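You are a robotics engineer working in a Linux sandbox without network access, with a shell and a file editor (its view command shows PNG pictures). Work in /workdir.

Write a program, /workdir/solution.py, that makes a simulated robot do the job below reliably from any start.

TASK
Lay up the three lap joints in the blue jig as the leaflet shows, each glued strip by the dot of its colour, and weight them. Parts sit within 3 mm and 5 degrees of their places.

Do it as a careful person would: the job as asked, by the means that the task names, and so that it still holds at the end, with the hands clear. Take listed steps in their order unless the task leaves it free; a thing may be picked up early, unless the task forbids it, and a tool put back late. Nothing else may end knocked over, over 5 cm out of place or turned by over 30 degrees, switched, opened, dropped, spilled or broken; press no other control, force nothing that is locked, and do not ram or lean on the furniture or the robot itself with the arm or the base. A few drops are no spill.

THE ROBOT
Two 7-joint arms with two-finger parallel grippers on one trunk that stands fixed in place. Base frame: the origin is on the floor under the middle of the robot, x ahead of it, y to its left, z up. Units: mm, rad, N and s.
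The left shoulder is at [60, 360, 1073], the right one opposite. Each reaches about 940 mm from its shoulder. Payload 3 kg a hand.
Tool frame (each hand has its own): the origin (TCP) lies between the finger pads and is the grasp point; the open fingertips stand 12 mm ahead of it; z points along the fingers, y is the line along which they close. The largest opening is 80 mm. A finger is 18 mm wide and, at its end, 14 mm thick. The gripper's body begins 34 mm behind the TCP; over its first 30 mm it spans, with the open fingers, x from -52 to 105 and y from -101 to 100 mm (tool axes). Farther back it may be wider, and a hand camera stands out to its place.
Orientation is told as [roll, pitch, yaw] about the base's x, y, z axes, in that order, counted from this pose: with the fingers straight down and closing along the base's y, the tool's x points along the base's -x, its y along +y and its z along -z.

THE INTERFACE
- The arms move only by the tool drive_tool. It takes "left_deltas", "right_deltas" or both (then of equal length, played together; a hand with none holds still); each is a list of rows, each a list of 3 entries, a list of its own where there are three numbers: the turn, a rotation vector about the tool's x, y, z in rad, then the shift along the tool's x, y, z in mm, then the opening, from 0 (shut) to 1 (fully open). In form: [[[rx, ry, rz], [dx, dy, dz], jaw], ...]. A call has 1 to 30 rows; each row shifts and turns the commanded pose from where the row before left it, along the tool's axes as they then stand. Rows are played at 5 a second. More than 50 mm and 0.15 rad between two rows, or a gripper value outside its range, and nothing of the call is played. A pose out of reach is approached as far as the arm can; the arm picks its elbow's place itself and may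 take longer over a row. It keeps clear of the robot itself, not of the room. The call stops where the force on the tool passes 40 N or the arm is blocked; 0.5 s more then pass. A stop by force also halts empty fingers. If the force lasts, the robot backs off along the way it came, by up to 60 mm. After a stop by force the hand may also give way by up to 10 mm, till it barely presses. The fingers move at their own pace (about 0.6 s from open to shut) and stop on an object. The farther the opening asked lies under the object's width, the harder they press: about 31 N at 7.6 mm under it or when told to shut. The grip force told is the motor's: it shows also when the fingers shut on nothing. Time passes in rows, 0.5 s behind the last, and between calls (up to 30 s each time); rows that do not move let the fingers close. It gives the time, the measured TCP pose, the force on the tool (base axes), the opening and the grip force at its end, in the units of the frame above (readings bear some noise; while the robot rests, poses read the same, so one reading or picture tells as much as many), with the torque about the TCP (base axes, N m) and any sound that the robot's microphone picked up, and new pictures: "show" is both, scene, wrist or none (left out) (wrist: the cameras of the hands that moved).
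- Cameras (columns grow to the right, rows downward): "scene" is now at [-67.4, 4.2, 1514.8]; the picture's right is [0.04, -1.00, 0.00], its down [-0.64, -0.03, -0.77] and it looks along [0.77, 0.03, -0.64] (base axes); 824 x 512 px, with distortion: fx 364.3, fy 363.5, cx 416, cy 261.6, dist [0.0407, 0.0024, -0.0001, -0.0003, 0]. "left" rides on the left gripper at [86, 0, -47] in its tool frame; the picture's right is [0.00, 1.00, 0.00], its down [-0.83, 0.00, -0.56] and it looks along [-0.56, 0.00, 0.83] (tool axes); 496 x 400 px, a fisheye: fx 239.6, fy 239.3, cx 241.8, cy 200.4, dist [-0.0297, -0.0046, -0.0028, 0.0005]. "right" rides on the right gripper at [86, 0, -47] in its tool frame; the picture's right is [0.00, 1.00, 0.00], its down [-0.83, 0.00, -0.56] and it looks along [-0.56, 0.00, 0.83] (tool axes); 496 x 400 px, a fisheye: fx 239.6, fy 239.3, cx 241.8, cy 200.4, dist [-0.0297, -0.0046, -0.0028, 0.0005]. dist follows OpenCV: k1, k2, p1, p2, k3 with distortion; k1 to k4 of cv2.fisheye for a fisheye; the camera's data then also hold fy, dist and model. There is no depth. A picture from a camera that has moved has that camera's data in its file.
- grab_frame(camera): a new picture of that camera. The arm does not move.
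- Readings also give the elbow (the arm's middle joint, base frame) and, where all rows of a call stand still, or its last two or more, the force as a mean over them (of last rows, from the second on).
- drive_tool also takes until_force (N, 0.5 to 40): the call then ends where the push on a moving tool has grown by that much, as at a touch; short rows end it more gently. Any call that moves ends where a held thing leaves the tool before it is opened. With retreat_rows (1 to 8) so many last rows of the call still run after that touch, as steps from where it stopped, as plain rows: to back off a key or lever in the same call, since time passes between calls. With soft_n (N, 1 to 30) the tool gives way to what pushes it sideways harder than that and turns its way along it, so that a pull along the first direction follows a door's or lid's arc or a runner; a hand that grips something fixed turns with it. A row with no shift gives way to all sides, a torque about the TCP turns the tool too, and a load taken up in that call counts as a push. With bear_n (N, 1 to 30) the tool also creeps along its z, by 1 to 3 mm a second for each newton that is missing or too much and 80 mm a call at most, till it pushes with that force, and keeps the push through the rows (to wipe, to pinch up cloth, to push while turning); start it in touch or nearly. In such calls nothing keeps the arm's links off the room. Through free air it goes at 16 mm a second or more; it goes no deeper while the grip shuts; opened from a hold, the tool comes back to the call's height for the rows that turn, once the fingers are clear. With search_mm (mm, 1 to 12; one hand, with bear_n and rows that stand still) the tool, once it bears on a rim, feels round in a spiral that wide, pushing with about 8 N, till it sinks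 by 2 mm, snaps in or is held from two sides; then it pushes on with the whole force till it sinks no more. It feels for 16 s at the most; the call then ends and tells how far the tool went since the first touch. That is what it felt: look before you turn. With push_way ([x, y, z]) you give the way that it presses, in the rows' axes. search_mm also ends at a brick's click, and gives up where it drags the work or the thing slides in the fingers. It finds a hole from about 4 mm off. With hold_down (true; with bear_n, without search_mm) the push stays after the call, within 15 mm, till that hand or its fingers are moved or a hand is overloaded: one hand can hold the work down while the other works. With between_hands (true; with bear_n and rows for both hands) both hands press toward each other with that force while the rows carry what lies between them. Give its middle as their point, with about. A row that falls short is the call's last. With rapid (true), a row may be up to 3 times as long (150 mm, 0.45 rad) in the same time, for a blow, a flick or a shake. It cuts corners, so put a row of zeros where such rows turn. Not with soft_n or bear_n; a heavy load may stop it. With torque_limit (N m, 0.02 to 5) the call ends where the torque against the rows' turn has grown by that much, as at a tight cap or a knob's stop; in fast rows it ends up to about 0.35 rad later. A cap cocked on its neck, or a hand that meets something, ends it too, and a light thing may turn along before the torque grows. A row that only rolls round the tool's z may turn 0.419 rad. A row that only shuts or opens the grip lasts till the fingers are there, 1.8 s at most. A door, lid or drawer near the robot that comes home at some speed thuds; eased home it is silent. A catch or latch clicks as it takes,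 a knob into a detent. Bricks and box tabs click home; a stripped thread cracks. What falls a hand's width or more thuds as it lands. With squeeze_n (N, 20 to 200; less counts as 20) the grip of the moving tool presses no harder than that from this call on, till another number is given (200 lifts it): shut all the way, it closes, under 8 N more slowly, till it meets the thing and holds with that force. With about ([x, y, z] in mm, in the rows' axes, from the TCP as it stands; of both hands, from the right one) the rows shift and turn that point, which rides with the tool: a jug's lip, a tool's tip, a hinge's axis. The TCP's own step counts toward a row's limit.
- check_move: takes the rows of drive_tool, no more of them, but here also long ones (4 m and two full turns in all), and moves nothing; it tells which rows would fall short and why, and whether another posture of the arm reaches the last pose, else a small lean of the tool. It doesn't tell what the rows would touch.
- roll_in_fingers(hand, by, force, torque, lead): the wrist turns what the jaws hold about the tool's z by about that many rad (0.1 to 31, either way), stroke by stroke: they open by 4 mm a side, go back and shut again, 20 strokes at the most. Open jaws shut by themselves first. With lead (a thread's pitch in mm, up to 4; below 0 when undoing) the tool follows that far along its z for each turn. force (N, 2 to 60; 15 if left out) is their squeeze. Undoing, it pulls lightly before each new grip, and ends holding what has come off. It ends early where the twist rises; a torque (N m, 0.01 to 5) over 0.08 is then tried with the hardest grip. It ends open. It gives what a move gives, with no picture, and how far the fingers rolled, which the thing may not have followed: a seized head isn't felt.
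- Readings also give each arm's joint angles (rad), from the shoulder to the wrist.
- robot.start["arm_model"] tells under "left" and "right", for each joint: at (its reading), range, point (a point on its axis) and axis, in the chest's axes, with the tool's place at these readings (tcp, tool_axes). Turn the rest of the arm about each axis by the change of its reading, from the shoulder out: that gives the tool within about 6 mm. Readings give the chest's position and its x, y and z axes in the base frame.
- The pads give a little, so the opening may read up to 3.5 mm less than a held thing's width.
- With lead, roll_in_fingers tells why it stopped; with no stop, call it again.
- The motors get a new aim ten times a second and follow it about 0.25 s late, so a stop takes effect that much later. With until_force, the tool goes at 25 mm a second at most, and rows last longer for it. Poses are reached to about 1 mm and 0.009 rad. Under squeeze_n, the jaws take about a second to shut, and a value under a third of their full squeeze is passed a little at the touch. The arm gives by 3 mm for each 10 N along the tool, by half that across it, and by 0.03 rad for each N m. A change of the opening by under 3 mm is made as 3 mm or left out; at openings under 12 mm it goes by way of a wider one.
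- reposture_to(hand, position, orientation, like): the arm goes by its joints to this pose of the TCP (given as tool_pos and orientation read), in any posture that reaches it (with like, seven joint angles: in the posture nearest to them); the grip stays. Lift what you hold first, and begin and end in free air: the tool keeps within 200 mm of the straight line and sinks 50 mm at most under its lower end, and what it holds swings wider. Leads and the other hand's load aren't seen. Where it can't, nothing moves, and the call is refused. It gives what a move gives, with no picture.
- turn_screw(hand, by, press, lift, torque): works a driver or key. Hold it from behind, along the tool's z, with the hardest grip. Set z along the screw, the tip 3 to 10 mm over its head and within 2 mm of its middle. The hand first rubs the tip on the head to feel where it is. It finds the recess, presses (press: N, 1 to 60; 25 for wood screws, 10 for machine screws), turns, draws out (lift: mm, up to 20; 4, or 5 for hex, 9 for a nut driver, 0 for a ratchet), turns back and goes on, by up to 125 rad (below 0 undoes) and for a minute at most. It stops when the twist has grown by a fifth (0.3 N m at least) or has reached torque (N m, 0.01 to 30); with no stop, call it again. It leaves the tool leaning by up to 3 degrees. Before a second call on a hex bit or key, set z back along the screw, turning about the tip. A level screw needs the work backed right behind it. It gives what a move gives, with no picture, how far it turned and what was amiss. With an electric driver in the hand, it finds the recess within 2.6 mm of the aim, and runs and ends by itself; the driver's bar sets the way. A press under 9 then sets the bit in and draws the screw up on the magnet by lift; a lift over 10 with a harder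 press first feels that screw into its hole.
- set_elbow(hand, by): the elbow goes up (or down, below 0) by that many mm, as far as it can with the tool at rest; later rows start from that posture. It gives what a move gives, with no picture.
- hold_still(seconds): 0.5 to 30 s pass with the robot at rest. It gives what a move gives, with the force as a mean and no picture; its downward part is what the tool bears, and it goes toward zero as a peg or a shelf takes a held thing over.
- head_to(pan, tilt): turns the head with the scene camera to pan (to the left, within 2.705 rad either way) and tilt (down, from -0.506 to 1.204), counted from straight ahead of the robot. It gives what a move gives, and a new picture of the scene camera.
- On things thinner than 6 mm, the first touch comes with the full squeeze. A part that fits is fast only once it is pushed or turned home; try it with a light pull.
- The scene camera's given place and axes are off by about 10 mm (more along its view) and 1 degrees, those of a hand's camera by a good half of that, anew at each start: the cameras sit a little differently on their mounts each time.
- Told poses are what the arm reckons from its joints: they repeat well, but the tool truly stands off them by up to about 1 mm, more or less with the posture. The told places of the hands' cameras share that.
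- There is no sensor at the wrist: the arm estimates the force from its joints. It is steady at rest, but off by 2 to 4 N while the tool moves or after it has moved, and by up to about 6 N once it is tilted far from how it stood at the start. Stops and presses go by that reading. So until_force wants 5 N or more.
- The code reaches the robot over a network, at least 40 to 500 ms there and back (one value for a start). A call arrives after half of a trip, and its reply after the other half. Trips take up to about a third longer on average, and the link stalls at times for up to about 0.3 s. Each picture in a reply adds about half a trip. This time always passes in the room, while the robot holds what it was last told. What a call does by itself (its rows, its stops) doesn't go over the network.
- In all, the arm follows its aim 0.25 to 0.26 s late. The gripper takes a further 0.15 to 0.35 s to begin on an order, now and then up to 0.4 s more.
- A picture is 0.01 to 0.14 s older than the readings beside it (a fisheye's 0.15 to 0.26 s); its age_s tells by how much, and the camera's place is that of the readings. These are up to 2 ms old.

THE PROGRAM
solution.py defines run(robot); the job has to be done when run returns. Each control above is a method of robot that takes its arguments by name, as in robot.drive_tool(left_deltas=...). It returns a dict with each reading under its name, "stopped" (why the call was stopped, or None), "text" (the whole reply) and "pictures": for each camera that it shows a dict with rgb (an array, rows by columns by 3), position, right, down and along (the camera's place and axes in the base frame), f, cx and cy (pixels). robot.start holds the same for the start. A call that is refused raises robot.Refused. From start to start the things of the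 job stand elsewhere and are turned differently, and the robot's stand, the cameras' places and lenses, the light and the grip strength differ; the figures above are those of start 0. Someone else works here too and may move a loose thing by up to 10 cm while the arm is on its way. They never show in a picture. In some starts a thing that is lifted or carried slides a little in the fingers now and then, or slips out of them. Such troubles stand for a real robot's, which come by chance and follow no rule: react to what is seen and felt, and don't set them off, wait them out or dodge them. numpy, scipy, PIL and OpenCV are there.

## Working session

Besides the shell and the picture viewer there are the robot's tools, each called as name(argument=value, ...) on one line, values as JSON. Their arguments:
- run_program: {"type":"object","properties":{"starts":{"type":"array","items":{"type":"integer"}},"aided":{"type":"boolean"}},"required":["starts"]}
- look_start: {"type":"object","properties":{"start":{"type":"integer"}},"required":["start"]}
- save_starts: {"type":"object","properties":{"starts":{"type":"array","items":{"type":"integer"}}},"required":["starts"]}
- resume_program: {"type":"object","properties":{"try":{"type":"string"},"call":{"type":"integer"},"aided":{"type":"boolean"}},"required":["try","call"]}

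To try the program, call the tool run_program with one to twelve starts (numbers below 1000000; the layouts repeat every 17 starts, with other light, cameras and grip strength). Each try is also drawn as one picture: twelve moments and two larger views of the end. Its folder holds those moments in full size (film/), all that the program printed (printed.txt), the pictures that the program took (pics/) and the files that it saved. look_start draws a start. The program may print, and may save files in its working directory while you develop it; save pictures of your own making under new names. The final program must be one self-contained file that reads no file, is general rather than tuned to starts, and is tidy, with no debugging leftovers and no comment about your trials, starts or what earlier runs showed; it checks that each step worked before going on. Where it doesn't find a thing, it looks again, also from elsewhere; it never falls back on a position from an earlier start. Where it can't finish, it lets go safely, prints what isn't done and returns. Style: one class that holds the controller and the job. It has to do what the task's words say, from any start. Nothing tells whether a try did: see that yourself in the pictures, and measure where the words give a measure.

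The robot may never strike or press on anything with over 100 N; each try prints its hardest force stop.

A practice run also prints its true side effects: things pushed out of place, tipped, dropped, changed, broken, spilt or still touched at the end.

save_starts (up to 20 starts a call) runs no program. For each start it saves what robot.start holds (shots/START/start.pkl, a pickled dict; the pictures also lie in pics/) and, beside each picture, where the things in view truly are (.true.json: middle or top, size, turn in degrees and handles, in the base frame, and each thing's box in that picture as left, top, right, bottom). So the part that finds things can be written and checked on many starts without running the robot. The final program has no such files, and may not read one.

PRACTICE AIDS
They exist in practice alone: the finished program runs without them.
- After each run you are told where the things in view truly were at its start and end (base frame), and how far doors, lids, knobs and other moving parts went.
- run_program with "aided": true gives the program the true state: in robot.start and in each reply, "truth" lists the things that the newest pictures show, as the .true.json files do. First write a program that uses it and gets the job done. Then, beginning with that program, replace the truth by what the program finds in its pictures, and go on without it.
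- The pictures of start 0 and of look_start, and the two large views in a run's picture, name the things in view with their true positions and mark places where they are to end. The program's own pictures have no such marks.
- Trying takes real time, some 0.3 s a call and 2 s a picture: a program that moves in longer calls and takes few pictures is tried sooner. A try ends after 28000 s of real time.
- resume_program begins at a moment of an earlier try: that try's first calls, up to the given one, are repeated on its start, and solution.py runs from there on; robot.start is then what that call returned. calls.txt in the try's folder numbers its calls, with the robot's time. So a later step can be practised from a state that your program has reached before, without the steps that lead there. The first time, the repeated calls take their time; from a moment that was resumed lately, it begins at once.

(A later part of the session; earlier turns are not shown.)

run_program(starts=[175,176,177,178,179,180,181,182,183,184,185,186])

```text
start 175: the program ran to its end; ended at 610 s after 294 calls; force stops 0; side effects: none; picture: runs/039_start175/film.png
truly, at the start (base frame, mm): bonding jig middle [760.0, 50.0, 864.0], turned -90.0 degrees; glued aluminium strip middle [803.0, 268.0, 847.0], turned -87.0 degrees; spacer disc middle [763.0, -143.0, 847.0], turned -91.0 degrees; plain aluminium strip middle [796.0, 388.0, 847.0], turned -87.0 degrees; plunger weight middle [829.0, -145.0, 873.0], turned -91.0 degrees; glued copper strip middle [680.0, 381.0, 847.0], turned -87.0 degrees; spacer disc middle [762.0, -198.0, 847.0], turned -91.0 degrees; plain copper strip middle [745.0, 265.0, 847.0], turned -87.0 degrees; plunger weight middle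 [828.0, -200.0, 873.0], turned -91.0 degrees; glued laminate strip middle [738.0, 385.0, 847.0], turned -87.0 degrees; spacer disc middle [761.0, -253.0, 847.0], turned -91.0 degrees; plain laminate strip middle [687.0, 261.0, 847.0], turned -87.0 degrees; plunger weight middle [826.0, -255.0, 873.0], turned -91.0 degrees; guide bar middle [702.0, -197.0, 851.0], turned -91.0 degrees; parts board middle [758.0, -198.0, 853.0], turned -91.0 degrees; parts board middle [736.0, 324.0, 838.0], turned -87.0 degrees
truly, at the end (base frame, mm): bonding jig middle [760.0, 50.0, 864.0], turned -90.0 degrees; glued aluminium strip middle [711.0, 94.0, 855.0], turned -90.0 degrees; spacer disc middle [810.0, -31.0, 855.0], turned 42.0 degrees; plain aluminium strip middle [710.0, 6.0, 858.0], turned -90.0 degrees; plunger weight middle [809.0, 50.0, 892.0], turned -139.0 degrees; glued copper strip middle [760.0, 94.0, 855.0], turned -90.0 degrees; plain copper strip middle [760.0, 7.0, 858.0], turned -90.0 degrees; plunger weight middle [760.0, 50.0, 892.0], turned -97.0 degrees; glued laminate strip middle [810.0, 94.0, 855.0], turned -90.0 degrees; plain laminate strip middle [811.0, 7.0, 858.0], turned -90.0 degrees; plunger weight middle [709.0, 49.0, 892.0], turned -104.0 degrees; guide bar middle [760.0, 50.0, 885.0], turned -180.0 degrees; small dumbbell middle [725.0, -549.0, 875.0], turned -90.0 degrees; small dumbbell middle [725.0, -603.0, 875.0], turned -90.0 degrees; small dumbbell middle [725.0, -657.0, 875.0], turned -90.0 degrees
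truly, parts that move: second island drawer slides from 0 (shut) to 360 (open) mm: 0 at the start, 0 to 0 on the way, 0 at the end
The three lap joints are laid up and weighted.

start 176: the program ran to its end; ended at 518 s after 287 calls; force stops 0; side effects: none; picture: runs/039_start176/film.png
truly, at the start (base frame, mm): bonding jig middle [710.0, -50.0, 864.0], turned -90.0 degrees; glued aluminium strip middle [743.0, 158.0, 847.0], turned -106.0 degrees; spacer disc middle [684.0, -306.0, 847.0], turned -89.0 degrees; plain aluminium strip middle [775.0, 273.0, 847.0], turned -106.0 degrees; plunger weight middle [750.0, -306.0, 873.0], turned -89.0 degrees; glued copper strip middle [664.0, 305.0, 847.0], turned -106.0 degrees; spacer disc middle [684.0, -361.0, 847.0], turned -89.0 degrees; plain copper strip middle [687.0, 174.0, 847.0], turned -106.0 degrees; plunger weight middle [750.0, -361.0, 873.0], turned -89.0 degrees; glued laminate strip middle [720.0, 289.0, 847.0], turned -106.0 degrees; spacer disc middle [685.0, -416.0, 847.0], turned -89.0 degrees; plain laminate strip middle [631.0, 189.0, 847.0], turned -106.0 degrees; plunger weight middle [751.0, -416.0, 873.0], turned -89.0 degrees; guide bar middle [624.0, -362.0, 851.0], turned -89.0 degrees; parts board middle [697.0, 233.0, 838.0], turned -106.0 degrees; parts board middle [680.0, -361.0, 853.0], turned -89.0 degrees
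truly, at the end (base frame, mm): bonding jig middle [710.0, -50.0, 864.0], turned -90.0 degrees; glued aluminium strip middle [660.0, -6.0, 855.0], turned -90.0 degrees; plain aluminium strip middle [660.0, -94.0, 858.0], turned -90.0 degrees; plunger weight middle [659.0, -51.0, 892.0], turned -96.0 degrees; glued copper strip middle [710.0, -6.0, 855.0], turned -89.0 degrees; plain copper strip middle [710.0, -94.0, 858.0], turned -90.0 degrees; plunger weight middle [709.0, -51.0, 892.0], turned -88.0 degrees; glued laminate strip middle [760.0, -6.0, 855.0], turned -90.0 degrees; spacer disc middle [760.0, -132.0, 855.0], turned -50.0 degrees; plain laminate strip middle [760.0, -94.0, 858.0], turned -90.0 degrees; plunger weight middle [760.0, -50.0, 892.0], turned -65.0 degrees; guide bar middle [710.0, -50.0, 885.0], turned -180.0 degrees; small dumbbell middle [675.0, -649.0, 875.0], turned -90.0 degrees; parts board middle [680.0, -361.0, 853.0], turned -89.0 degrees; small dumbbell middle [675.0, -703.0, 875.0], turned -90.0 degrees; ageing tube middle [754.0, -649.0, 888.0], turned -90.0 degrees
truly, parts that move: second island drawer slides from 0 (shut) to 360 (open) mm: 0 at the start, 0 to 0 on the way, 0 at the end
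The three lap joints are laid up and weighted.

start 177: the program ran to its end; ended at 723 s after 348 calls; force stops 0; side effects: none; picture: runs/039_start177/film.png
truly, at the start (base frame, mm): bonding jig middle [710.0, 0.0, 864.0], turned -90.0 degrees; glued aluminium strip middle [767.0, 233.0, 847.0], turned -98.0 degrees; spacer disc middle [691.0, -235.0, 847.0], turned -95.0 degrees; plain aluminium strip middle [783.0, 351.0, 847.0], turned -98.0 degrees; plunger weight middle [757.0, -241.0, 873.0], turned -95.0 degrees; glued copper strip middle [668.0, 367.0, 847.0], turned -98.0 degrees; spacer disc middle [686.0, -290.0, 847.0], turned -95.0 degrees; plain copper strip middle [709.0, 241.0, 847.0], turned -98.0 degrees; plunger weight middle [752.0, -295.0, 873.0], turned -95.0 degrees; glued laminate strip middle [725.0, 359.0, 847.0], turned -98.0 degrees; spacer disc middle [682.0, -345.0, 847.0], turned -95.0 degrees; plain laminate strip middle [652.0, 248.0, 847.0], turned -98.0 degrees; plunger weight middle [747.0, -350.0, 873.0], turned -95.0 degrees; guide bar middle [626.0, -285.0, 851.0], turned -95.0 degrees; parts board middle [711.0, 301.0, 838.0], turned -98.0 degrees; parts board middle [682.0, -290.0, 853.0], turned -95.0 degrees
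truly, at the end (base frame, mm): bonding jig middle [710.0, 0.0, 864.0], turned -90.0 degrees; glued aluminium strip middle [660.0, 44.0, 855.0], turned -90.0 degrees; plain aluminium strip middle [660.0, -44.0, 858.0], turned -90.0 degrees; plunger weight middle [709.0, -1.0, 892.0], turned -102.0 degrees; glued copper strip middle [710.0, 44.0, 855.0], turned -90.0 degrees; plain copper strip middle [710.0, -43.0, 858.0], turned -89.0 degrees; plunger weight middle [760.0, -1.0, 892.0], turned -73.0 degrees; glued laminate strip middle [760.0, 44.0, 855.0], turned -90.0 degrees; plain laminate strip middle [760.0, -44.0, 858.0], turned -90.0 degrees; plunger weight middle [659.0, -1.0, 892.0], turned -101.0 degrees; guide bar middle [710.0, 0.0, 885.0], turned 0.0 degrees; small dumbbell middle [675.0, -599.0, 875.0], turned -90.0 degrees; small dumbbell middle [675.0, -653.0, 875.0], turned -90.0 degrees; small dumbbell middle [675.0, -707.0, 875.0], turned -90.0 degrees; ageing tube middle [754.0, -599.0, 888.0], turned -90.0 degrees; parts board middle [682.0, -289.0, 853.0], turned -95.0 degrees
truly, parts that move: second island drawer slides from 0 (shut) to 360 (open) mm: 0 at the start, 0 to 0 on the way, 0 at the end
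The three lap joints are laid up and weighted.

start 178: the program ran to its end; ended at 513 s after 289 calls; force stops 0; side effects: none; picture: runs/039_start178/film.png
truly, at the start (base frame, mm): bonding jig middle [710.0, -50.0, 864.0], turned -90.0 degrees; glued aluminium strip middle [752.0, 201.0, 847.0], turned -90.0 degrees; spacer disc middle [690.0, -296.0, 847.0], turned -83.0 degrees; plain aluminium strip middle [752.0, 321.0, 847.0], turned -90.0 degrees; plunger weight middle [755.0, -288.0, 873.0], turned -83.0 degrees; glued copper strip middle [636.0, 321.0, 847.0], turned -90.0 degrees; spacer disc middle [697.0, -351.0, 847.0], turned -83.0 degrees; plain copper strip middle [694.0, 201.0, 847.0], turned -90.0 degrees; plunger weight middle [762.0, -343.0, 873.0], turned -83.0 degrees; glued laminate strip middle [694.0, 321.0, 847.0], turned -90.0 degrees; spacer disc middle [703.0, -406.0, 847.0], turned -83.0 degrees; plain laminate strip middle [636.0, 201.0, 847.0], turned -90.0 degrees; plunger weight middle [769.0, -397.0, 873.0], turned -83.0 degrees; guide bar middle [637.0, -358.0, 851.0], turned -83.0 degrees; parts board middle [688.0, 261.0, 838.0], turned -90.0 degrees; parts board middle [693.0, -351.0, 853.0], turned -83.0 degrees
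truly, at the end (base frame, mm): bonding jig middle [710.0, -50.0, 864.0], turned -90.0 degrees; glued aluminium strip middle [660.0, -6.0, 855.0], turned -90.0 degrees; plain aluminium strip middle [660.0, -94.0, 858.0], turned -91.0 degrees; plunger weight middle [709.0, -51.0, 892.0], turned -89.0 degrees; glued copper strip middle [710.0, -6.0, 855.0], turned -90.0 degrees; plain copper strip middle [710.0, -93.0, 858.0], turned -90.0 degrees; plunger weight middle [659.0, -51.0, 892.0], turned -89.0 degrees; glued laminate strip middle [760.0, -6.0, 855.0], turned -90.0 degrees; plain laminate strip middle [760.0, -94.0, 858.0], turned -90.0 degrees; plunger weight middle [759.0, -51.0, 892.0], turned -65.0 degrees; guide bar middle [710.0, -50.0, 885.0], turned 0.0 degrees; small dumbbell middle [675.0, -649.0, 875.0], turned -90.0 degrees; small dumbbell middle [675.0, -703.0, 875.0], turned -90.0 degrees; parts board middle [693.0, -351.0, 853.0], turned -83.0 degrees; ageing tube middle [754.0, -649.0, 888.0], turned -90.0 degrees; small dumbbell middle [675.0, -757.0, 875.0], turned -90.0 degrees
truly, parts that move: second island drawer slides from 0 (shut) to 360 (open) mm: 0 at the start, 0 to 0 on the way, 0 at the end
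The three lap joints are laid up and weighted.

start 179: the program ran to its end; ended at 604 s after 285 calls; force stops 0; side effects: none; picture: runs/039_start179/film.png
truly, at the start (base frame, mm): bonding jig middle [710.0, -100.0, 864.0], turned -90.0 degrees; glued aluminium strip middle [779.0, 161.0, 847.0], turned -83.0 degrees; spacer disc middle [740.0, -342.0, 847.0], turned -93.0 degrees; plain aluminium strip middle [763.0, 280.0, 847.0], turned -83.0 degrees; plunger weight middle [806.0, -346.0, 873.0], turned -93.0 degrees; glued copper strip middle [648.0, 265.0, 847.0], turned -83.0 degrees; spacer disc middle [737.0, -397.0, 847.0], turned -93.0 degrees; plain copper strip middle [721.0, 153.0, 847.0], turned -83.0 degrees; plunger weight middle [803.0, -401.0, 873.0], turned -93.0 degrees; glued laminate strip middle [705.0, 272.0, 847.0], turned -83.0 degrees; spacer disc middle [734.0, -452.0, 847.0], turned -93.0 degrees; plain laminate strip middle [663.0, 146.0, 847.0], turned -83.0 degrees; plunger weight middle [800.0, -456.0, 873.0], turned -93.0 degrees; guide bar middle [677.0, -394.0, 851.0], turned -93.0 degrees; parts board middle [707.0, 212.0, 838.0], turned -83.0 degrees; parts board middle [733.0, -397.0, 853.0], turned -93.0 degrees
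truly, at the end (base frame, mm): bonding jig middle [710.0, -100.0, 864.0], turned -90.0 degrees; glued aluminium strip middle [660.0, -56.0, 855.0], turned -90.0 degrees; plain aluminium strip middle [660.0, -143.0, 858.0], turned -90.0 degrees; plunger weight middle [660.0, -100.0, 892.0], turned -100.0 degrees; glued copper strip middle [710.0, -56.0, 855.0], turned -89.0 degrees; plain copper strip middle [710.0, -144.0, 858.0], turned -90.0 degrees; plunger weight middle [710.0, -100.0, 892.0], turned -93.0 degrees; glued laminate strip middle [760.0, -56.0, 855.0], turned -90.0 degrees; spacer disc middle [760.0, -182.0, 855.0], turned -45.0 degrees; plain laminate strip middle [760.0, -144.0, 858.0], turned -90.0 degrees; plunger weight middle [760.0, -101.0, 892.0], turned -62.0 degrees; guide bar middle [710.0, -100.0, 885.0], turned 180.0 degrees; small dumbbell middle [675.0, -699.0, 875.0], turned -90.0 degrees; parts board middle [733.0, -397.0, 853.0], turned -93.0 degrees; small dumbbell middle [675.0, -753.0, 875.0], turned -90.0 degrees
truly, parts that move: second island drawer slides from 0 (shut) to 360 (open) mm: 0 at the start, 0 to 0 on the way, 0 at the end
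The three lap joints are laid up and weighted.

start 180: the program ran to its end; ended at 527 s after 288 calls; force stops 0; side effects: none; picture: runs/039_start180/film.png
truly, at the start (base frame, mm): bonding jig middle [760.0, 50.0, 864.0], turned -90.0 degrees; glued aluminium strip middle [820.0, 298.0, 847.0], turned -94.0 degrees; spacer disc middle [746.0, -182.0, 847.0], turned -69.0 degrees; plain aluminium strip middle [828.0, 417.0, 847.0], turned -94.0 degrees; plunger weight middle [808.0, -158.0, 873.0], turned -69.0 degrees; glued copper strip middle [713.0, 426.0, 847.0], turned -94.0 degrees; spacer disc middle [766.0, -233.0, 847.0], turned -69.0 degrees; plain copper strip middle [762.0, 302.0, 847.0], turned -94.0 degrees; plunger weight middle [827.0, -210.0, 873.0], turned -69.0 degrees; glued laminate strip middle [771.0, 422.0, 847.0], turned -94.0 degrees; spacer disc middle [785.0, -285.0, 847.0], turned -69.0 degrees; plain laminate strip middle [704.0, 306.0, 847.0], turned -94.0 degrees; plunger weight middle [847.0, -261.0, 873.0], turned -69.0 degrees; guide bar middle [710.0, -255.0, 851.0], turned -69.0 degrees; parts board middle [760.0, 362.0, 838.0], turned -94.0 degrees; parts board middle [762.0, -235.0, 853.0], turned -69.0 degrees
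truly, at the end (base frame, mm): bonding jig middle [760.0, 50.0, 864.0], turned -90.0 degrees; glued aluminium strip middle [710.0, 94.0, 855.0], turned -90.0 degrees; plain aluminium strip middle [710.0, 7.0, 858.0], turned -90.0 degrees; plunger weight middle [760.0, 50.0, 892.0], turned -81.0 degrees; glued copper strip middle [760.0, 94.0, 855.0], turned -90.0 degrees; plain copper strip middle [760.0, 7.0, 858.0], turned -90.0 degrees; plunger weight middle [810.0, 50.0, 892.0], turned -123.0 degrees; glued laminate strip middle [811.0, 94.0, 855.0], turned -90.0 degrees; plain laminate strip middle [810.0, 6.0, 858.0], turned -90.0 degrees; plunger weight middle [709.0, 49.0, 892.0], turned -57.0 degrees; guide bar middle [760.0, 49.0, 885.0], turned 0.0 degrees; small dumbbell middle [725.0, -549.0, 875.0], turned -90.0 degrees; small dumbbell middle [725.0, -603.0, 875.0], turned -90.0 degrees; small dumbbell middle [725.0, -657.0, 875.0], turned -90.0 degrees
truly, parts that move: second island drawer slides from 0 (shut) to 360 (open) mm: 0 at the start, 0 to 0 on the way, 0 at the end
The three lap joints are laid up and weighted.

start 181: the program ran to its end; ended at 543 s after 284 calls; force stops 0; side effects: none; picture: runs/039_start181/film.png
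truly, at the start (base frame, mm): bonding jig middle [710.0, 50.0, 864.0], turned -90.0 degrees; glued aluminium strip middle [745.0, 301.0, 847.0], turned -98.0 degrees; spacer disc middle [693.0, -168.0, 847.0], turned -85.0 degrees; plain aluminium strip middle [762.0, 420.0, 847.0], turned -98.0 degrees; plunger weight middle [759.0, -163.0, 873.0], turned -85.0 degrees; glued copper strip middle [647.0, 436.0, 847.0], turned -98.0 degrees; spacer disc middle [697.0, -223.0, 847.0], turned -85.0 degrees; plain copper strip middle [687.0, 309.0, 847.0], turned -98.0 degrees; plunger weight middle [763.0, -218.0, 873.0], turned -85.0 degrees; glued laminate strip middle [704.0, 428.0, 847.0], turned -98.0 degrees; spacer disc middle [702.0, -278.0, 847.0], turned -85.0 degrees; plain laminate strip middle [630.0, 317.0, 847.0], turned -98.0 degrees; plunger weight middle [768.0, -272.0, 873.0], turned -85.0 degrees; guide bar middle [638.0, -228.0, 851.0], turned -85.0 degrees; parts board middle [693.0, -223.0, 853.0], turned -85.0 degrees; parts board middle [690.0, 370.0, 838.0], turned -98.0 degrees
truly, at the end (base frame, mm): bonding jig middle [710.0, 50.0, 864.0], turned -90.0 degrees; glued aluminium strip middle [660.0, 94.0, 855.0], turned -90.0 degrees; plain aluminium strip middle [660.0, 7.0, 858.0], turned -90.0 degrees; plunger weight middle [760.0, 50.0, 892.0], turned -97.0 degrees; glued copper strip middle [710.0, 94.0, 855.0], turned -90.0 degrees; plain copper strip middle [710.0, 7.0, 858.0], turned -90.0 degrees; plunger weight middle [659.0, 49.0, 892.0], turned -91.0 degrees; glued laminate strip middle [760.0, 94.0, 855.0], turned -90.0 degrees; spacer disc middle [760.0, -32.0, 855.0], turned -49.0 degrees; plain laminate strip middle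 [760.0, 6.0, 858.0], turned -90.0 degrees; plunger weight middle [709.0, 49.0, 892.0], turned -97.0 degrees; guide bar middle [710.0, 50.0, 885.0], turned -180.0 degrees; small dumbbell middle [675.0, -549.0, 875.0], turned -90.0 degrees; small dumbbell middle [675.0, -603.0, 875.0], turned -90.0 degrees; small dumbbell middle [675.0, -657.0, 875.0], turned -90.0 degrees; parts board middle [690.0, 370.0, 838.0], turned -98.0 degrees
truly, parts that move: second island drawer slides from 0 (shut) to 360 (open) mm: 0 at the start, 0 to 0 on the way, 0 at the end
The three lap joints are laid up and weighted.

start 182: the program ran to its end; ended at 723 s after 332 calls; force stops 0; side effects: none; picture: runs/039_start182/film.png
truly, at the start (base frame, mm): bonding jig middle [760.0, 0.0, 864.0], turned -90.0 degrees; glued aluminium strip middle [841.0, 219.0, 847.0], turned -88.0 degrees; spacer disc middle [750.0, -253.0, 847.0], turned -92.0 degrees; plain aluminium strip middle [837.0, 338.0, 847.0], turned -88.0 degrees; plunger weight middle [816.0, -255.0, 873.0], turned -92.0 degrees; glued copper strip middle [721.0, 335.0, 847.0], turned -88.0 degrees; spacer disc middle [748.0, -308.0, 847.0], turned -92.0 degrees; plain copper strip middle [783.0, 217.0, 847.0], turned -88.0 degrees; plunger weight middle [814.0, -310.0, 873.0], turned -92.0 degrees; glued laminate strip middle [779.0, 337.0, 847.0], turned -88.0 degrees; spacer disc middle [747.0, -363.0, 847.0], turned -92.0 degrees; plain laminate strip middle [725.0, 215.0, 847.0], turned -88.0 degrees; plunger weight middle [813.0, -365.0, 873.0], turned -92.0 degrees; guide bar middle [688.0, -306.0, 851.0], turned -92.0 degrees; parts board middle [744.0, -308.0, 853.0],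 turned -92.0 degrees; small dumbbell middle [725.0, -599.0, 875.0], turned -90.0 degrees
truly, at the end (base frame, mm): bonding jig middle [760.0, 0.0, 864.0], turned -90.0 degrees; glued aluminium strip middle [710.0, 44.0, 855.0], turned -90.0 degrees; plain aluminium strip middle [710.0, -43.0, 858.0], turned -90.0 degrees; plunger weight middle [709.0, -1.0, 892.0], turned -104.0 degrees; glued copper strip middle [760.0, 44.0, 855.0], turned -90.0 degrees; plain copper strip middle [760.0, -43.0, 858.0], turned -90.0 degrees; plunger weight middle [759.0, -1.0, 892.0], turned -92.0 degrees; glued laminate strip middle [810.0, 44.0, 855.0], turned -91.0 degrees; plain laminate strip middle [810.0, -44.0, 858.0], turned -90.0 degrees; plunger weight middle [810.0, 0.0, 892.0], turned -110.0 degrees; guide bar middle [760.0, 0.0, 885.0], turned -180.0 degrees; small dumbbell middle [725.0, -599.0, 875.0], turned -90.0 degrees; small dumbbell middle [725.0, -653.0, 875.0], turned -90.0 degrees
truly, parts that move: second island drawer slides from 0 (shut) to 360 (open) mm: 0 at the start, 0 to 0 on the way, 0 at the end
The three lap joints are laid up and weighted.

start 183: the program ran to its end; ended at 627 s after 371 calls; force stops 0; side effects: none; picture: runs/039_start183/film.png
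truly, at the start (base frame, mm): bonding jig middle [760.0, 0.0, 864.0], turned -90.0 degrees; glued aluminium strip middle [829.0, 232.0, 847.0], turned -88.0 degrees; spacer disc middle [800.0, -236.0, 847.0], turned -95.0 degrees; plain aluminium strip middle [825.0, 352.0, 847.0], turned -88.0 degrees; plunger weight middle [866.0, -242.0, 873.0], turned -95.0 degrees; glued copper strip middle [709.0, 349.0, 847.0], turned -88.0 degrees; spacer disc middle [795.0, -290.0, 847.0], turned -95.0 degrees; plain copper strip middle [771.0, 230.0, 847.0], turned -88.0 degrees; plunger weight middle [860.0, -296.0, 873.0], turned -95.0 degrees; glued laminate strip middle [767.0, 350.0, 847.0], turned -88.0 degrees; spacer disc middle [790.0, -345.0, 847.0], turned -95.0 degrees; plain laminate strip middle [713.0, 229.0, 847.0], turned -88.0 degrees; plunger weight middle [855.0, -351.0, 873.0], turned -95.0 degrees; guide bar middle [735.0, -285.0, 851.0], turned -95.0 degrees; parts board middle [763.0, 290.0, 838.0], turned -88.0 degrees; parts board middle [791.0, -290.0, 853.0], turned -95.0 degrees
truly, at the end (base frame, mm): bonding jig middle [760.0, 0.0, 864.0], turned -90.0 degrees; glued aluminium strip middle [710.0, 44.0, 855.0], turned -90.0 degrees; plain aluminium strip middle [710.0, -43.0, 858.0], turned -90.0 degrees; plunger weight middle [711.0, 0.0, 892.0], turned -71.0 degrees; glued copper strip middle [761.0, 44.0, 855.0], turned -90.0 degrees; plain copper strip middle [761.0, -43.0, 858.0], turned -90.0 degrees; plunger weight middle [761.0, 0.0, 892.0], turned -95.0 degrees; glued laminate strip middle [810.0, 44.0, 855.0], turned -90.0 degrees; plain laminate strip middle [810.0, -44.0, 858.0], turned -90.0 degrees; plunger weight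 middle [810.0, 0.0, 892.0], turned -111.0 degrees; guide bar middle [761.0, 0.0, 885.0], turned -180.0 degrees; small dumbbell middle [725.0, -599.0, 875.0], turned -90.0 degrees; small dumbbell middle [725.0, -653.0, 875.0], turned -90.0 degrees
truly, parts that move: second island drawer slides from 0 (shut) to 360 (open) mm: 0 at the start, 0 to 0 on the way, 0 at the end
The three lap joints are laid up and weighted.

start 184: the program ran to its end; ended at 546 s after 289 calls; force stops 0; side effects: none; picture: runs/039_start184/film.png
truly, at the start (base frame, mm): bonding jig middle [710.0, -50.0, 864.0], turned -90.0 degrees; glued aluminium strip middle [741.0, 151.0, 847.0], turned -92.0 degrees; spacer disc middle [721.0, -267.0, 847.0], turned -87.0 degrees; plain aluminium strip middle [746.0, 271.0, 847.0], turned -92.0 degrees; plunger weight middle [787.0, -263.0, 873.0], turned -87.0 degrees; glued copper strip middle [630.0, 276.0, 847.0], turned -92.0 degrees; spacer disc middle [724.0, -322.0, 847.0], turned -87.0 degrees; plain copper strip middle [683.0, 154.0, 847.0], turned -92.0 degrees; plunger weight middle [790.0, -318.0, 873.0], turned -87.0 degrees; glued laminate strip middle [688.0, 273.0, 847.0], turned -92.0 degrees; spacer disc middle [728.0, -377.0, 847.0], turned -87.0 degrees; plain laminate strip middle [625.0, 156.0, 847.0], turned -92.0 degrees; plunger weight middle [793.0, -373.0, 873.0], turned -87.0 degrees; guide bar middle [664.0, -325.0, 851.0], turned -87.0 degrees; parts board middle [680.0, 214.0, 838.0], turned -92.0 degrees; parts board middle [720.0, -322.0, 853.0], turned -87.0 degrees
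truly, at the end (base frame, mm): bonding jig middle [710.0, -50.0, 864.0], turned -90.0 degrees; glued aluminium strip middle [660.0, -6.0, 855.0], turned -90.0 degrees; plain aluminium strip middle [660.0, -94.0, 858.0], turned -90.0 degrees; plunger weight middle [661.0, -49.0, 892.0], turned -105.0 degrees; glued copper strip middle [710.0, -6.0, 855.0], turned -90.0 degrees; plain copper strip middle [710.0, -94.0, 858.0], turned -90.0 degrees; plunger weight middle [710.0, -50.0, 892.0], turned -93.0 degrees; glued laminate strip middle [760.0, -6.0, 855.0], turned -90.0 degrees; spacer disc middle [760.0, -132.0, 855.0], turned -45.0 degrees; plain laminate strip middle [760.0, -94.0, 858.0], turned -90.0 degrees; plunger weight middle [760.0, -51.0, 892.0], turned -62.0 degrees; guide bar middle [710.0, -50.0, 885.0], turned 180.0 degrees; small dumbbell middle [675.0, -649.0, 875.0], turned -90.0 degrees; small dumbbell middle [675.0, -703.0, 875.0], turned -90.0 degrees; ageing tube middle [754.0, -649.0, 888.0], turned -90.0 degrees; small dumbbell middle [675.0, -757.0, 875.0], turned -90.0 degrees
truly, parts that move: second island drawer slides from 0 (shut) to 360 (open) mm: 0 at the start, 0 to 0 on the way, 0 at the end
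The three lap joints are laid up and weighted.

start 185: the program ran to its end; ended at 512 s after 287 calls; force stops 0; side effects: none; picture: runs/039_start185/film.png
truly, at the start (base frame, mm): bonding jig middle [710.0, -100.0, 864.0], turned -90.0 degrees; glued aluminium strip middle [746.0, 105.0, 847.0], turned -94.0 degrees; spacer disc middle [708.0, -344.0, 847.0], turned -72.0 degrees; plain aluminium strip middle [753.0, 225.0, 847.0], turned -94.0 degrees; plunger weight middle [771.0, -324.0, 873.0], turned -72.0 degrees; glued copper strip middle [638.0, 232.0, 847.0], turned -94.0 degrees; spacer disc middle [724.0, -397.0, 847.0], turned -72.0 degrees; plain copper strip middle [688.0, 109.0, 847.0], turned -94.0 degrees; plunger weight middle [787.0, -377.0, 873.0], turned -72.0 degrees; glued laminate strip middle [695.0, 228.0, 847.0], turned -94.0 degrees; spacer disc middle [741.0, -449.0, 847.0], turned -72.0 degrees; plain laminate strip middle [630.0, 112.0, 847.0], turned -94.0 degrees; plunger weight middle [804.0, -429.0, 873.0], turned -72.0 degrees; guide bar middle [667.0, -415.0, 851.0], turned -72.0 degrees; parts board middle [686.0, 169.0, 838.0], turned -94.0 degrees; parts board middle [720.0, -398.0, 853.0], turned -72.0 degrees
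truly, at the end (base frame, mm): bonding jig middle [710.0, -100.0, 864.0], turned -90.0 degrees; glued aluminium strip middle [660.0, -56.0, 855.0], turned -90.0 degrees; plain aluminium strip middle [660.0, -143.0, 858.0], turned -90.0 degrees; plunger weight middle [659.0, -100.0, 892.0], turned -78.0 degrees; glued copper strip middle [710.0, -56.0, 855.0], turned -90.0 degrees; plain copper strip middle [710.0, -144.0, 858.0], turned -90.0 degrees; plunger weight middle [760.0, -101.0, 892.0], turned -67.0 degrees; glued laminate strip middle [760.0, -56.0, 855.0], turned -90.0 degrees; spacer disc middle [760.0, -182.0, 855.0], turned -43.0 degrees; plain laminate strip middle [760.0, -144.0, 858.0], turned -90.0 degrees; plunger weight middle [709.0, -101.0, 892.0], turned -72.0 degrees; guide bar middle [710.0, -101.0, 885.0], turned 0.0 degrees; small dumbbell middle [675.0, -699.0, 875.0], turned -90.0 degrees; parts board middle [720.0, -398.0, 853.0], turned -72.0 degrees; small dumbbell middle [675.0, -753.0, 875.0], turned -90.0 degrees
truly, parts that move: second island drawer slides from 0 (shut) to 360 (open) mm: 0 at the start, 0 to 0 on the way, 0 at the end
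The three lap joints are laid up and weighted.

start 186: the program ran to its end; ended at 588 s after 291 calls; force stops 0; side effects: none; picture: runs/039_start186/film.png
truly, at the start (base frame, mm): bonding jig middle [760.0, 0.0, 864.0], turned -90.0 degrees; glued aluminium strip middle [796.0, 226.0, 847.0], turned -87.0 degrees; spacer disc middle [765.0, -215.0, 847.0], turned -87.0 degrees; plain aluminium strip middle [788.0, 346.0, 847.0], turned -87.0 degrees; plunger weight middle [831.0, -211.0, 873.0], turned -87.0 degrees; glued copper strip middle [673.0, 339.0, 847.0], turned -87.0 degrees; spacer disc middle [768.0, -270.0, 847.0], turned -87.0 degrees; plain copper strip middle [738.0, 223.0, 847.0], turned -87.0 degrees; plunger weight middle [834.0, -266.0, 873.0], turned -87.0 degrees; glued laminate strip middle [731.0, 342.0, 847.0], turned -87.0 degrees; spacer disc middle [772.0, -324.0, 847.0], turned -87.0 degrees; plain laminate strip middle [680.0, 219.0, 847.0], turned -87.0 degrees; plunger weight middle [837.0, -320.0, 873.0], turned -87.0 degrees; guide bar middle [708.0, -273.0, 851.0], turned -87.0 degrees; parts board middle [728.0, 282.0, 838.0], turned -87.0 degrees; parts board middle [764.0, -270.0, 853.0], turned -87.0 degrees
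truly, at the end (base frame, mm): bonding jig middle [760.0, 0.0, 864.0], turned -90.0 degrees; glued aluminium strip middle [710.0, 44.0, 855.0], turned -90.0 degrees; plain aluminium strip middle [710.0, -44.0, 858.0], turned -90.0 degrees; plunger weight middle [761.0, 1.0, 892.0], turned -93.0 degrees; glued copper strip middle [760.0, 44.0, 855.0], turned -90.0 degrees; plain copper strip middle [759.0, -43.0, 858.0], turned -90.0 degrees; plunger weight middle [710.0, 0.0, 892.0], turned -98.0 degrees; glued laminate strip middle [810.0, 44.0, 855.0], turned -90.0 degrees; spacer disc middle [810.0, -82.0, 855.0], turned -51.0 degrees; plain laminate strip middle [810.0, -44.0, 858.0], turned -90.0 degrees; plunger weight middle [811.0, 0.0, 892.0], turned -104.0 degrees; guide bar middle [760.0, 0.0, 885.0], turned -180.0 degrees; small dumbbell middle [725.0, -599.0, 875.0], turned -90.0 degrees; small dumbbell middle [725.0, -653.0, 875.0], turned -90.0 degrees
truly, parts that move: second island drawer slides from 0 (shut) to 360 (open) mm: 0 at the start, 0 to 0 on the way, 0 at the end
The three lap joints are laid up and weighted.
```

```bash
cd /workdir && cat dev/rescans.py && python dev/rescans.py 039
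```

```text
import sys,json,glob,os
for run in sorted(sum((glob.glob('/workdir/runs/'+a+'_*') for a in sys.argv[1:]),[])):
    L=[]
    for f in sorted(glob.glob(f'{run}/pics/*_[lr]*.json')):
        k=int(os.path.basename(f).split('_')[0]); L.append((k,json.load(open(f))['position']))
    first=next(i for i,(k,p) in enumerate(L) if p[2]<935)
    high=[(L[i-1][0],L[i][0],L[i+2][0] if i+2<len(L) else None) for i in range(first,len(L)) if L[i][1][2]>1049]
    print(os.path.basename(run),'pics',len(L),'before first grip',first,'rescans',high)
039_start175 pics 107 before first grip 15 rescans [(272, 280, 284)]
039_start176 pics 104 before first grip 15 rescans []
039_start177 pics 119 before first grip 15 rescans [(69, 82, 87), (196, 200, 205), (205, 215, 220), (295, 306, 310)]
039_start178 pics 105 before first grip 15 rescans []
039_start179 pics 103 before first grip 15 rescans []
039_start180 pics 104 before first grip 15 rescans []
039_start181 pics 103 before first grip 15 rescans []
039_start182 pics 115 before first grip 15 rescans [(92, 105, 109), (123, 133, 138)]
039_start183 pics 138 before first grip 15 rescans [(187, 197, 201)]
039_start184 pics 105 before first grip 15 rescans []
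039_start185 pics 104 before first grip 15 rescans []
039_start186 pics 106 before first grip 15 rescans []
```

View /workdir/runs/039_start183/film.png

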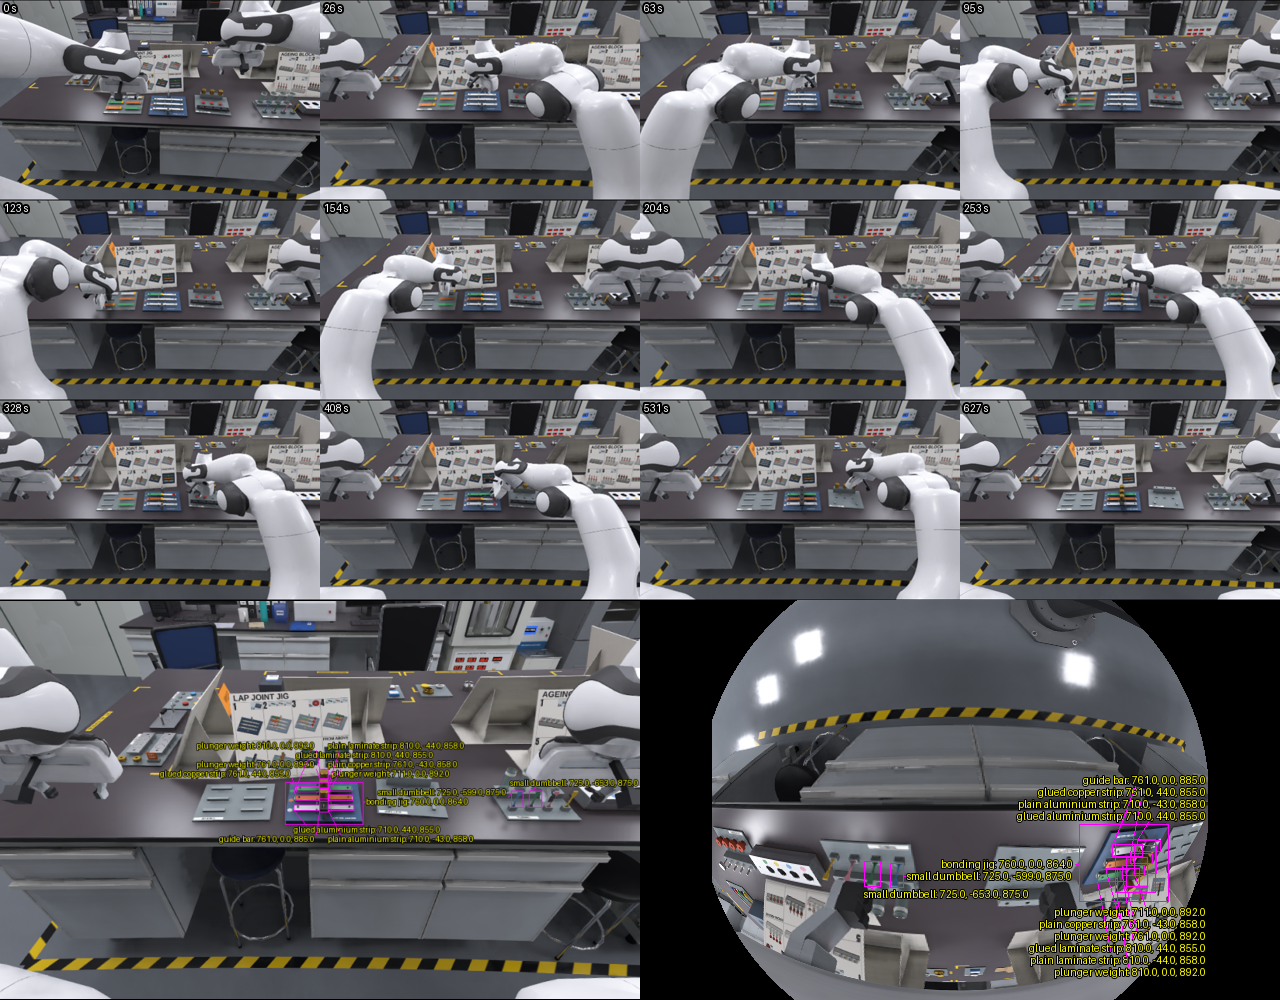

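```bash
cd /workdir && cat dev/pm.py; head -c 600 runs/039_start177/calls.txt; echo; ls runs/039_start177/pics | grep png | tr '\n' ' ' | head -c 2500
```

```text
import sys,glob,cv2,numpy as np
run,out=sys.argv[1],sys.argv[2]; ims=[]
for k in sys.argv[3:]:
    f=[x for x in glob.glob(f'/workdir/runs/{run}/pics/{int(k):03d}_*.png')][0]
    im=cv2.resize(cv2.imread(f),(372,300),interpolation=cv2.INTER_AREA); cv2.putText(im,k,(6,22),0,.7,(0,255,255),2); ims.append(im)
while len(ims)%4: ims.append(np.zeros_like(ims[0]))
cv2.imwrite(out,np.vstack([np.hstack(ims[i:i+4]) for i in range(0,len(ims),4)]))
1 2.8 s drive_tool
2 5.3 s drive_tool
3 6.4 s head_to
4 10.7 s drive_tool
5 11.6 s drive_tool
6 15.9 s drive_tool
7 16.7 s drive_tool
8 21.6 s drive_tool
9 22.5 s drive_tool
10 27.0 s drive_tool
11 27.9 s drive_tool
12 31.1 s drive_tool
13 31.9 s drive_tool
14 34.2 s drive_tool
15 35.0 s drive_tool
16 44.8 s drive_tool
17 49.5 s drive_tool
18 51.1 s drive_tool
19 55.5 s drive_tool
20 56.3 s drive_tool
21 61.2 s drive_tool
22 62.1 s drive_tool
23 66.2 s drive_tool
24 67.0 s drive_tool
25 70.2 s drive_tool
26 71.0 s drive_tool
27 73.2 s drive_tool
28 74.0 s drive_tool
29 87.0 s drive_tool
30 92.
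000_left.png 000_right.png 000_scene.png 004_scene.png 006_right.png 009_right.png 012_right.png 015_right.png 018_right.png 021_right.png 025_left.png 028_left.png 031_left.png 034_left.png 037_left.png 039_left.png 044_left.png 046_left.png 054_left.png 056_left.png 058_left.png 061_left.png 064_left.png 067_left.png 069_left.png 082_left.png 085_left.png 087_left.png 091_left.png 093_left.png 100_left.png 102_left.png 105_left.png 107_left.png 110_left.png 113_left.png 115_left.png 122_left.png 124_left.png 126_left.png 129_left.png 132_left.png 138_right.png 140_right.png 147_right.png 149_right.png 151_right.png 155_right.png 157_right.png 159_right.png 166_right.png 168_right.png 171_right.png 174_right.png 176_right.png 178_right.png 185_right.png 187_right.png 189_right.png 192_right.png 196_right.png 200_left.png 203_left.png 205_left.png 215_left.png 218_left.png 220_left.png 225_right.png 227_right.png 234_right.png 236_right.png 238_right.png 240_right.png 243_right.png 249_left.png 251_left.png 257_left.png 259_left.png 261_left.png 263_left.png 267_left.png 269_left.png 271_left.png 277_left.png 279_left.png 282_left.png 284_left.png 287_left.png 292_right.png 295_right.png 306_right.png 308_right.png 310_right.png 314_right.png 316_right.png 322_right.png 324_right.png 326_right.png 328_right.png 332_right.png 335_right.png 337_right.png 343_right.png 345_right.png 347_right.png 350_right.png 353_right.png 355_right.png 357_right.png 363_right.png 365_right.png 367_right.png 369_right.png 373_right.png 375_right.png 377_right.png 383_right.png 385_right.png 387_right.png 389_right.png 393_right.png 
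```

```bash
cd /workdir && python dev/pm.py 039_start177 /tmp/a.png 67 69 85 91 192 196 200 218 292 295 308 314 && ls runs/039_start182/pics | grep png | sed -n 25,62p | tr '\n' ' '; echo; ls runs/039_start183/pics | grep png | sed -n 45,140p| tr '\n' ' '; echo; ls runs/039_start175/pics | grep png | sed -n 85,110p| tr '\n' ' '
```

```text
069_left.png 077_left.png 079_left.png 081_left.png 084_left.png 087_left.png 089_left.png 092_left.png 105_left.png 107_left.png 109_left.png 113_left.png 115_left.png 123_left.png 133_left.png 136_left.png 138_left.png 142_left.png 144_left.png 151_left.png 153_left.png 155_left.png 158_left.png 161_left.png 167_right.png 169_right.png 175_right.png 178_right.png 180_right.png 183_right.png 185_right.png 187_right.png 194_right.png 196_right.png 198_right.png 202_right.png 204_right.png 206_right.png 
134_right.png 136_right.png 138_right.png 140_right.png 143_right.png 145_right.png 147_right.png 149_right.png 151_right.png 153_right.png 156_right.png 158_right.png 160_right.png 162_right.png 164_right.png 166_right.png 169_right.png 171_right.png 173_right.png 175_right.png 177_right.png 179_right.png 182_right.png 187_right.png 197_right.png 199_right.png 201_right.png 205_right.png 207_right.png 214_right.png 216_right.png 218_right.png 221_right.png 223_right.png 226_right.png 232_right.png 234_right.png 236_right.png 240_right.png 242_right.png 244_right.png 251_right.png 253_right.png 255_right.png 258_right.png 263_right.png 265_right.png 271_right.png 273_right.png 275_right.png 278_right.png 281_right.png 286_left.png 288_left.png 295_left.png 297_left.png 299_left.png 301_left.png 304_left.png 307_left.png 309_left.png 315_left.png 317_left.png 319_left.png 321_left.png 324_left.png 327_left.png 332_right.png 334_right.png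 341_right.png 343_right.png 345_right.png 347_right.png 350_right.png 353_right.png 355_right.png 362_right.png 364_right.png 366_right.png 368_right.png 370_right.png 373_right.png 376_right.png 378_right.png 384_right.png 386_right.png 388_right.png 390_right.png 393_right.png 396_right.png 398_right.png 404_right.png 406_right.png 408_right.png 410_right.png 414_right.png 
267_right.png 270_right.png 272_right.png 280_right.png 282_right.png 284_right.png 286_right.png 290_right.png 292_right.png 294_right.png 300_right.png 302_right.png 305_right.png 307_right.png 309_right.png 311_right.png 314_right.png 316_right.png 318_right.png 325_right.png 327_right.png 329_right.png 331_right.png 333_right.png 336_right.png 
```

View /tmp/a.png

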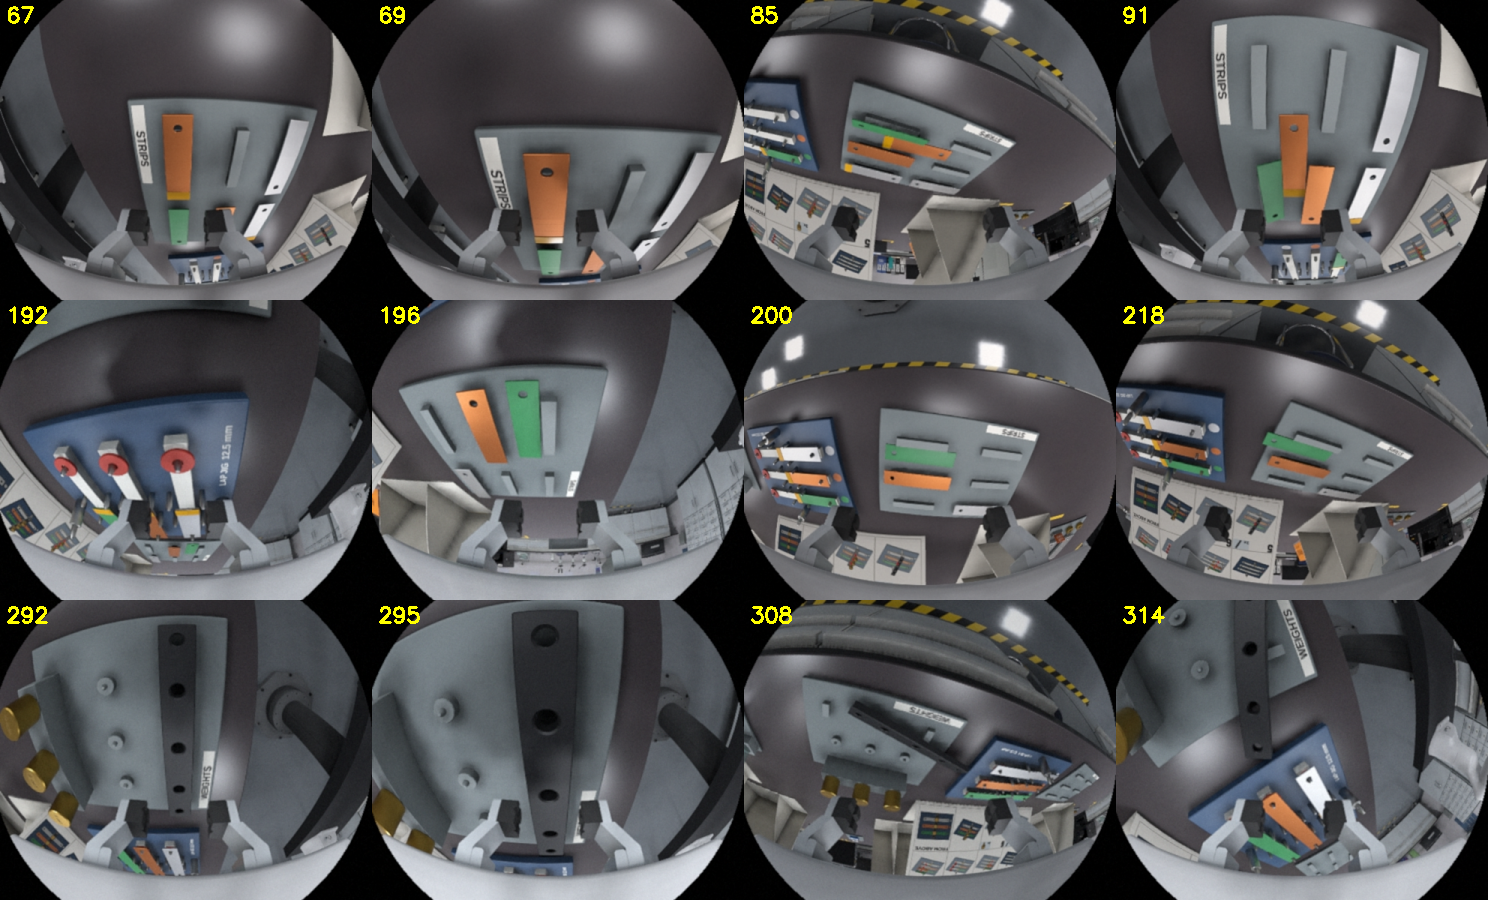

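```bash
cd /workdir && python dev/pm.py 039_start182 /tmp/a.png 92 107 115 123 136 142 && python dev/pm.py 039_start183 /tmp/b.png 134 138 145 151 160 182 187 199 && python dev/pm.py 039_start175 /tmp/c.png 272 280 284 290 && python -c "
import cv2,numpy as np
cv2.imwrite('/tmp/a.png',cv2.resize(np.vstack([cv2.imread(f'/tmp/{k}.png') for k in 'abc']),None,fx=.85,fy=.85,interpolation=cv2.INTER_AREA))"
```

```text
(no output)
```

View /tmp/a.png

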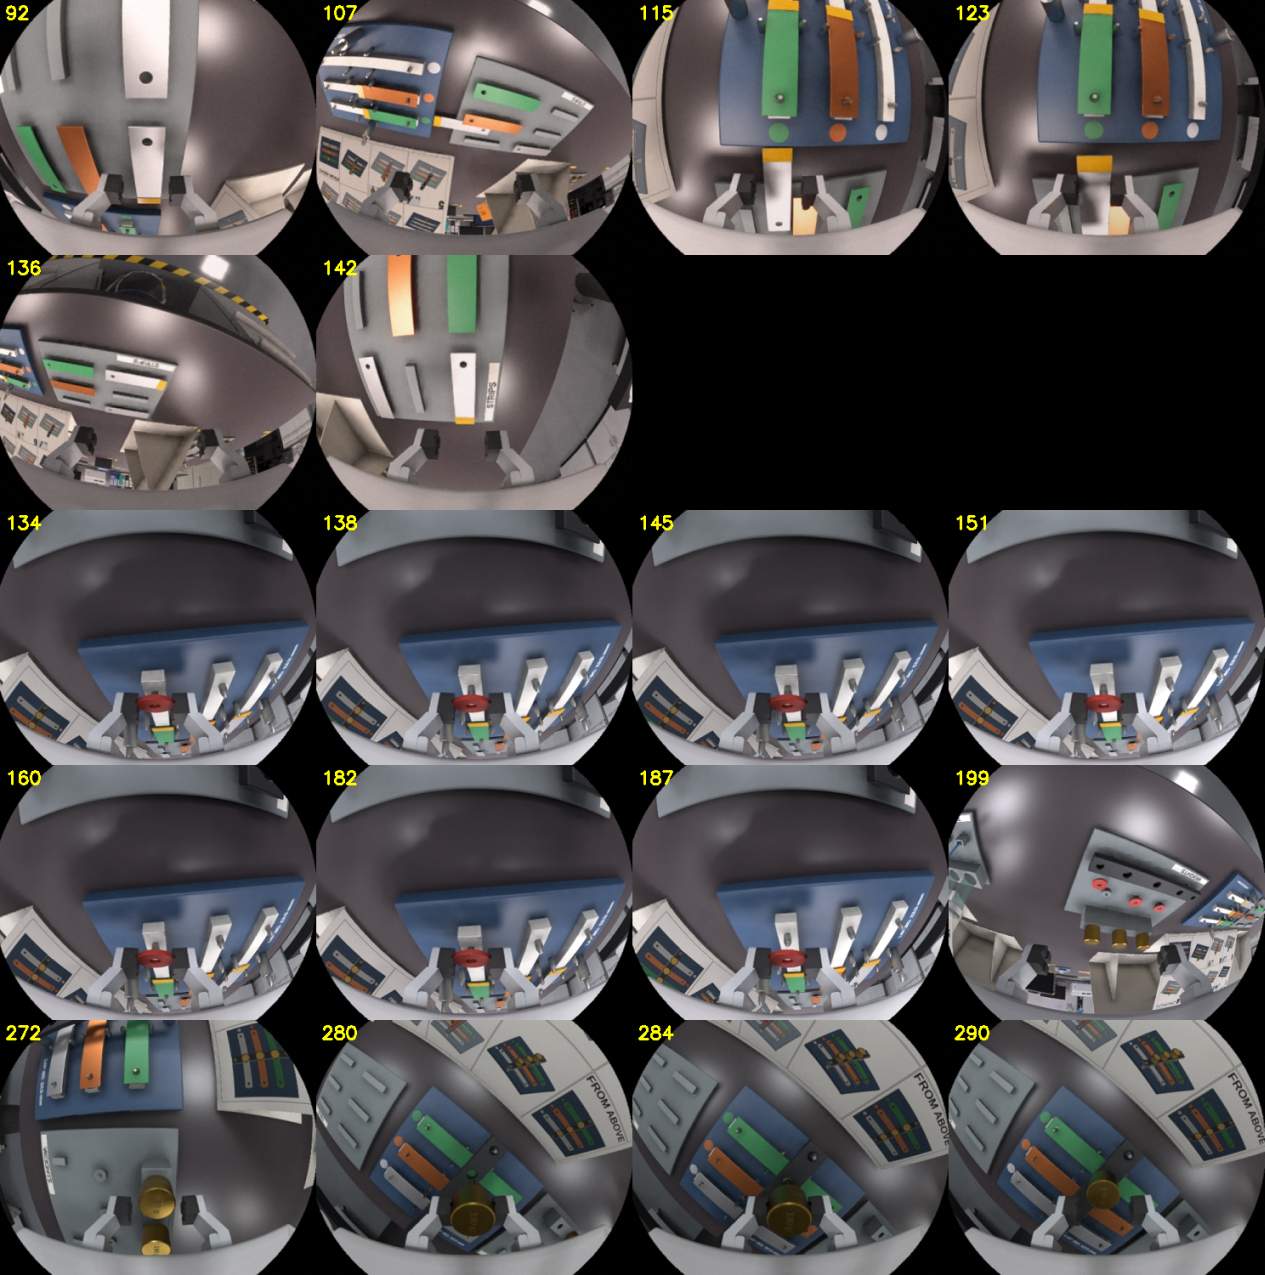

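```bash
cd /workdir && ls runs/039_start183 runs/038_start305 && cat dev/drop.py && cat src/50_plan.py
```

```text
runs/039_start183:
calls.txt
film
film.png
pics
printed.txt
solution.pyls: cannot access 'runs/038_start305': No such file or directory
```

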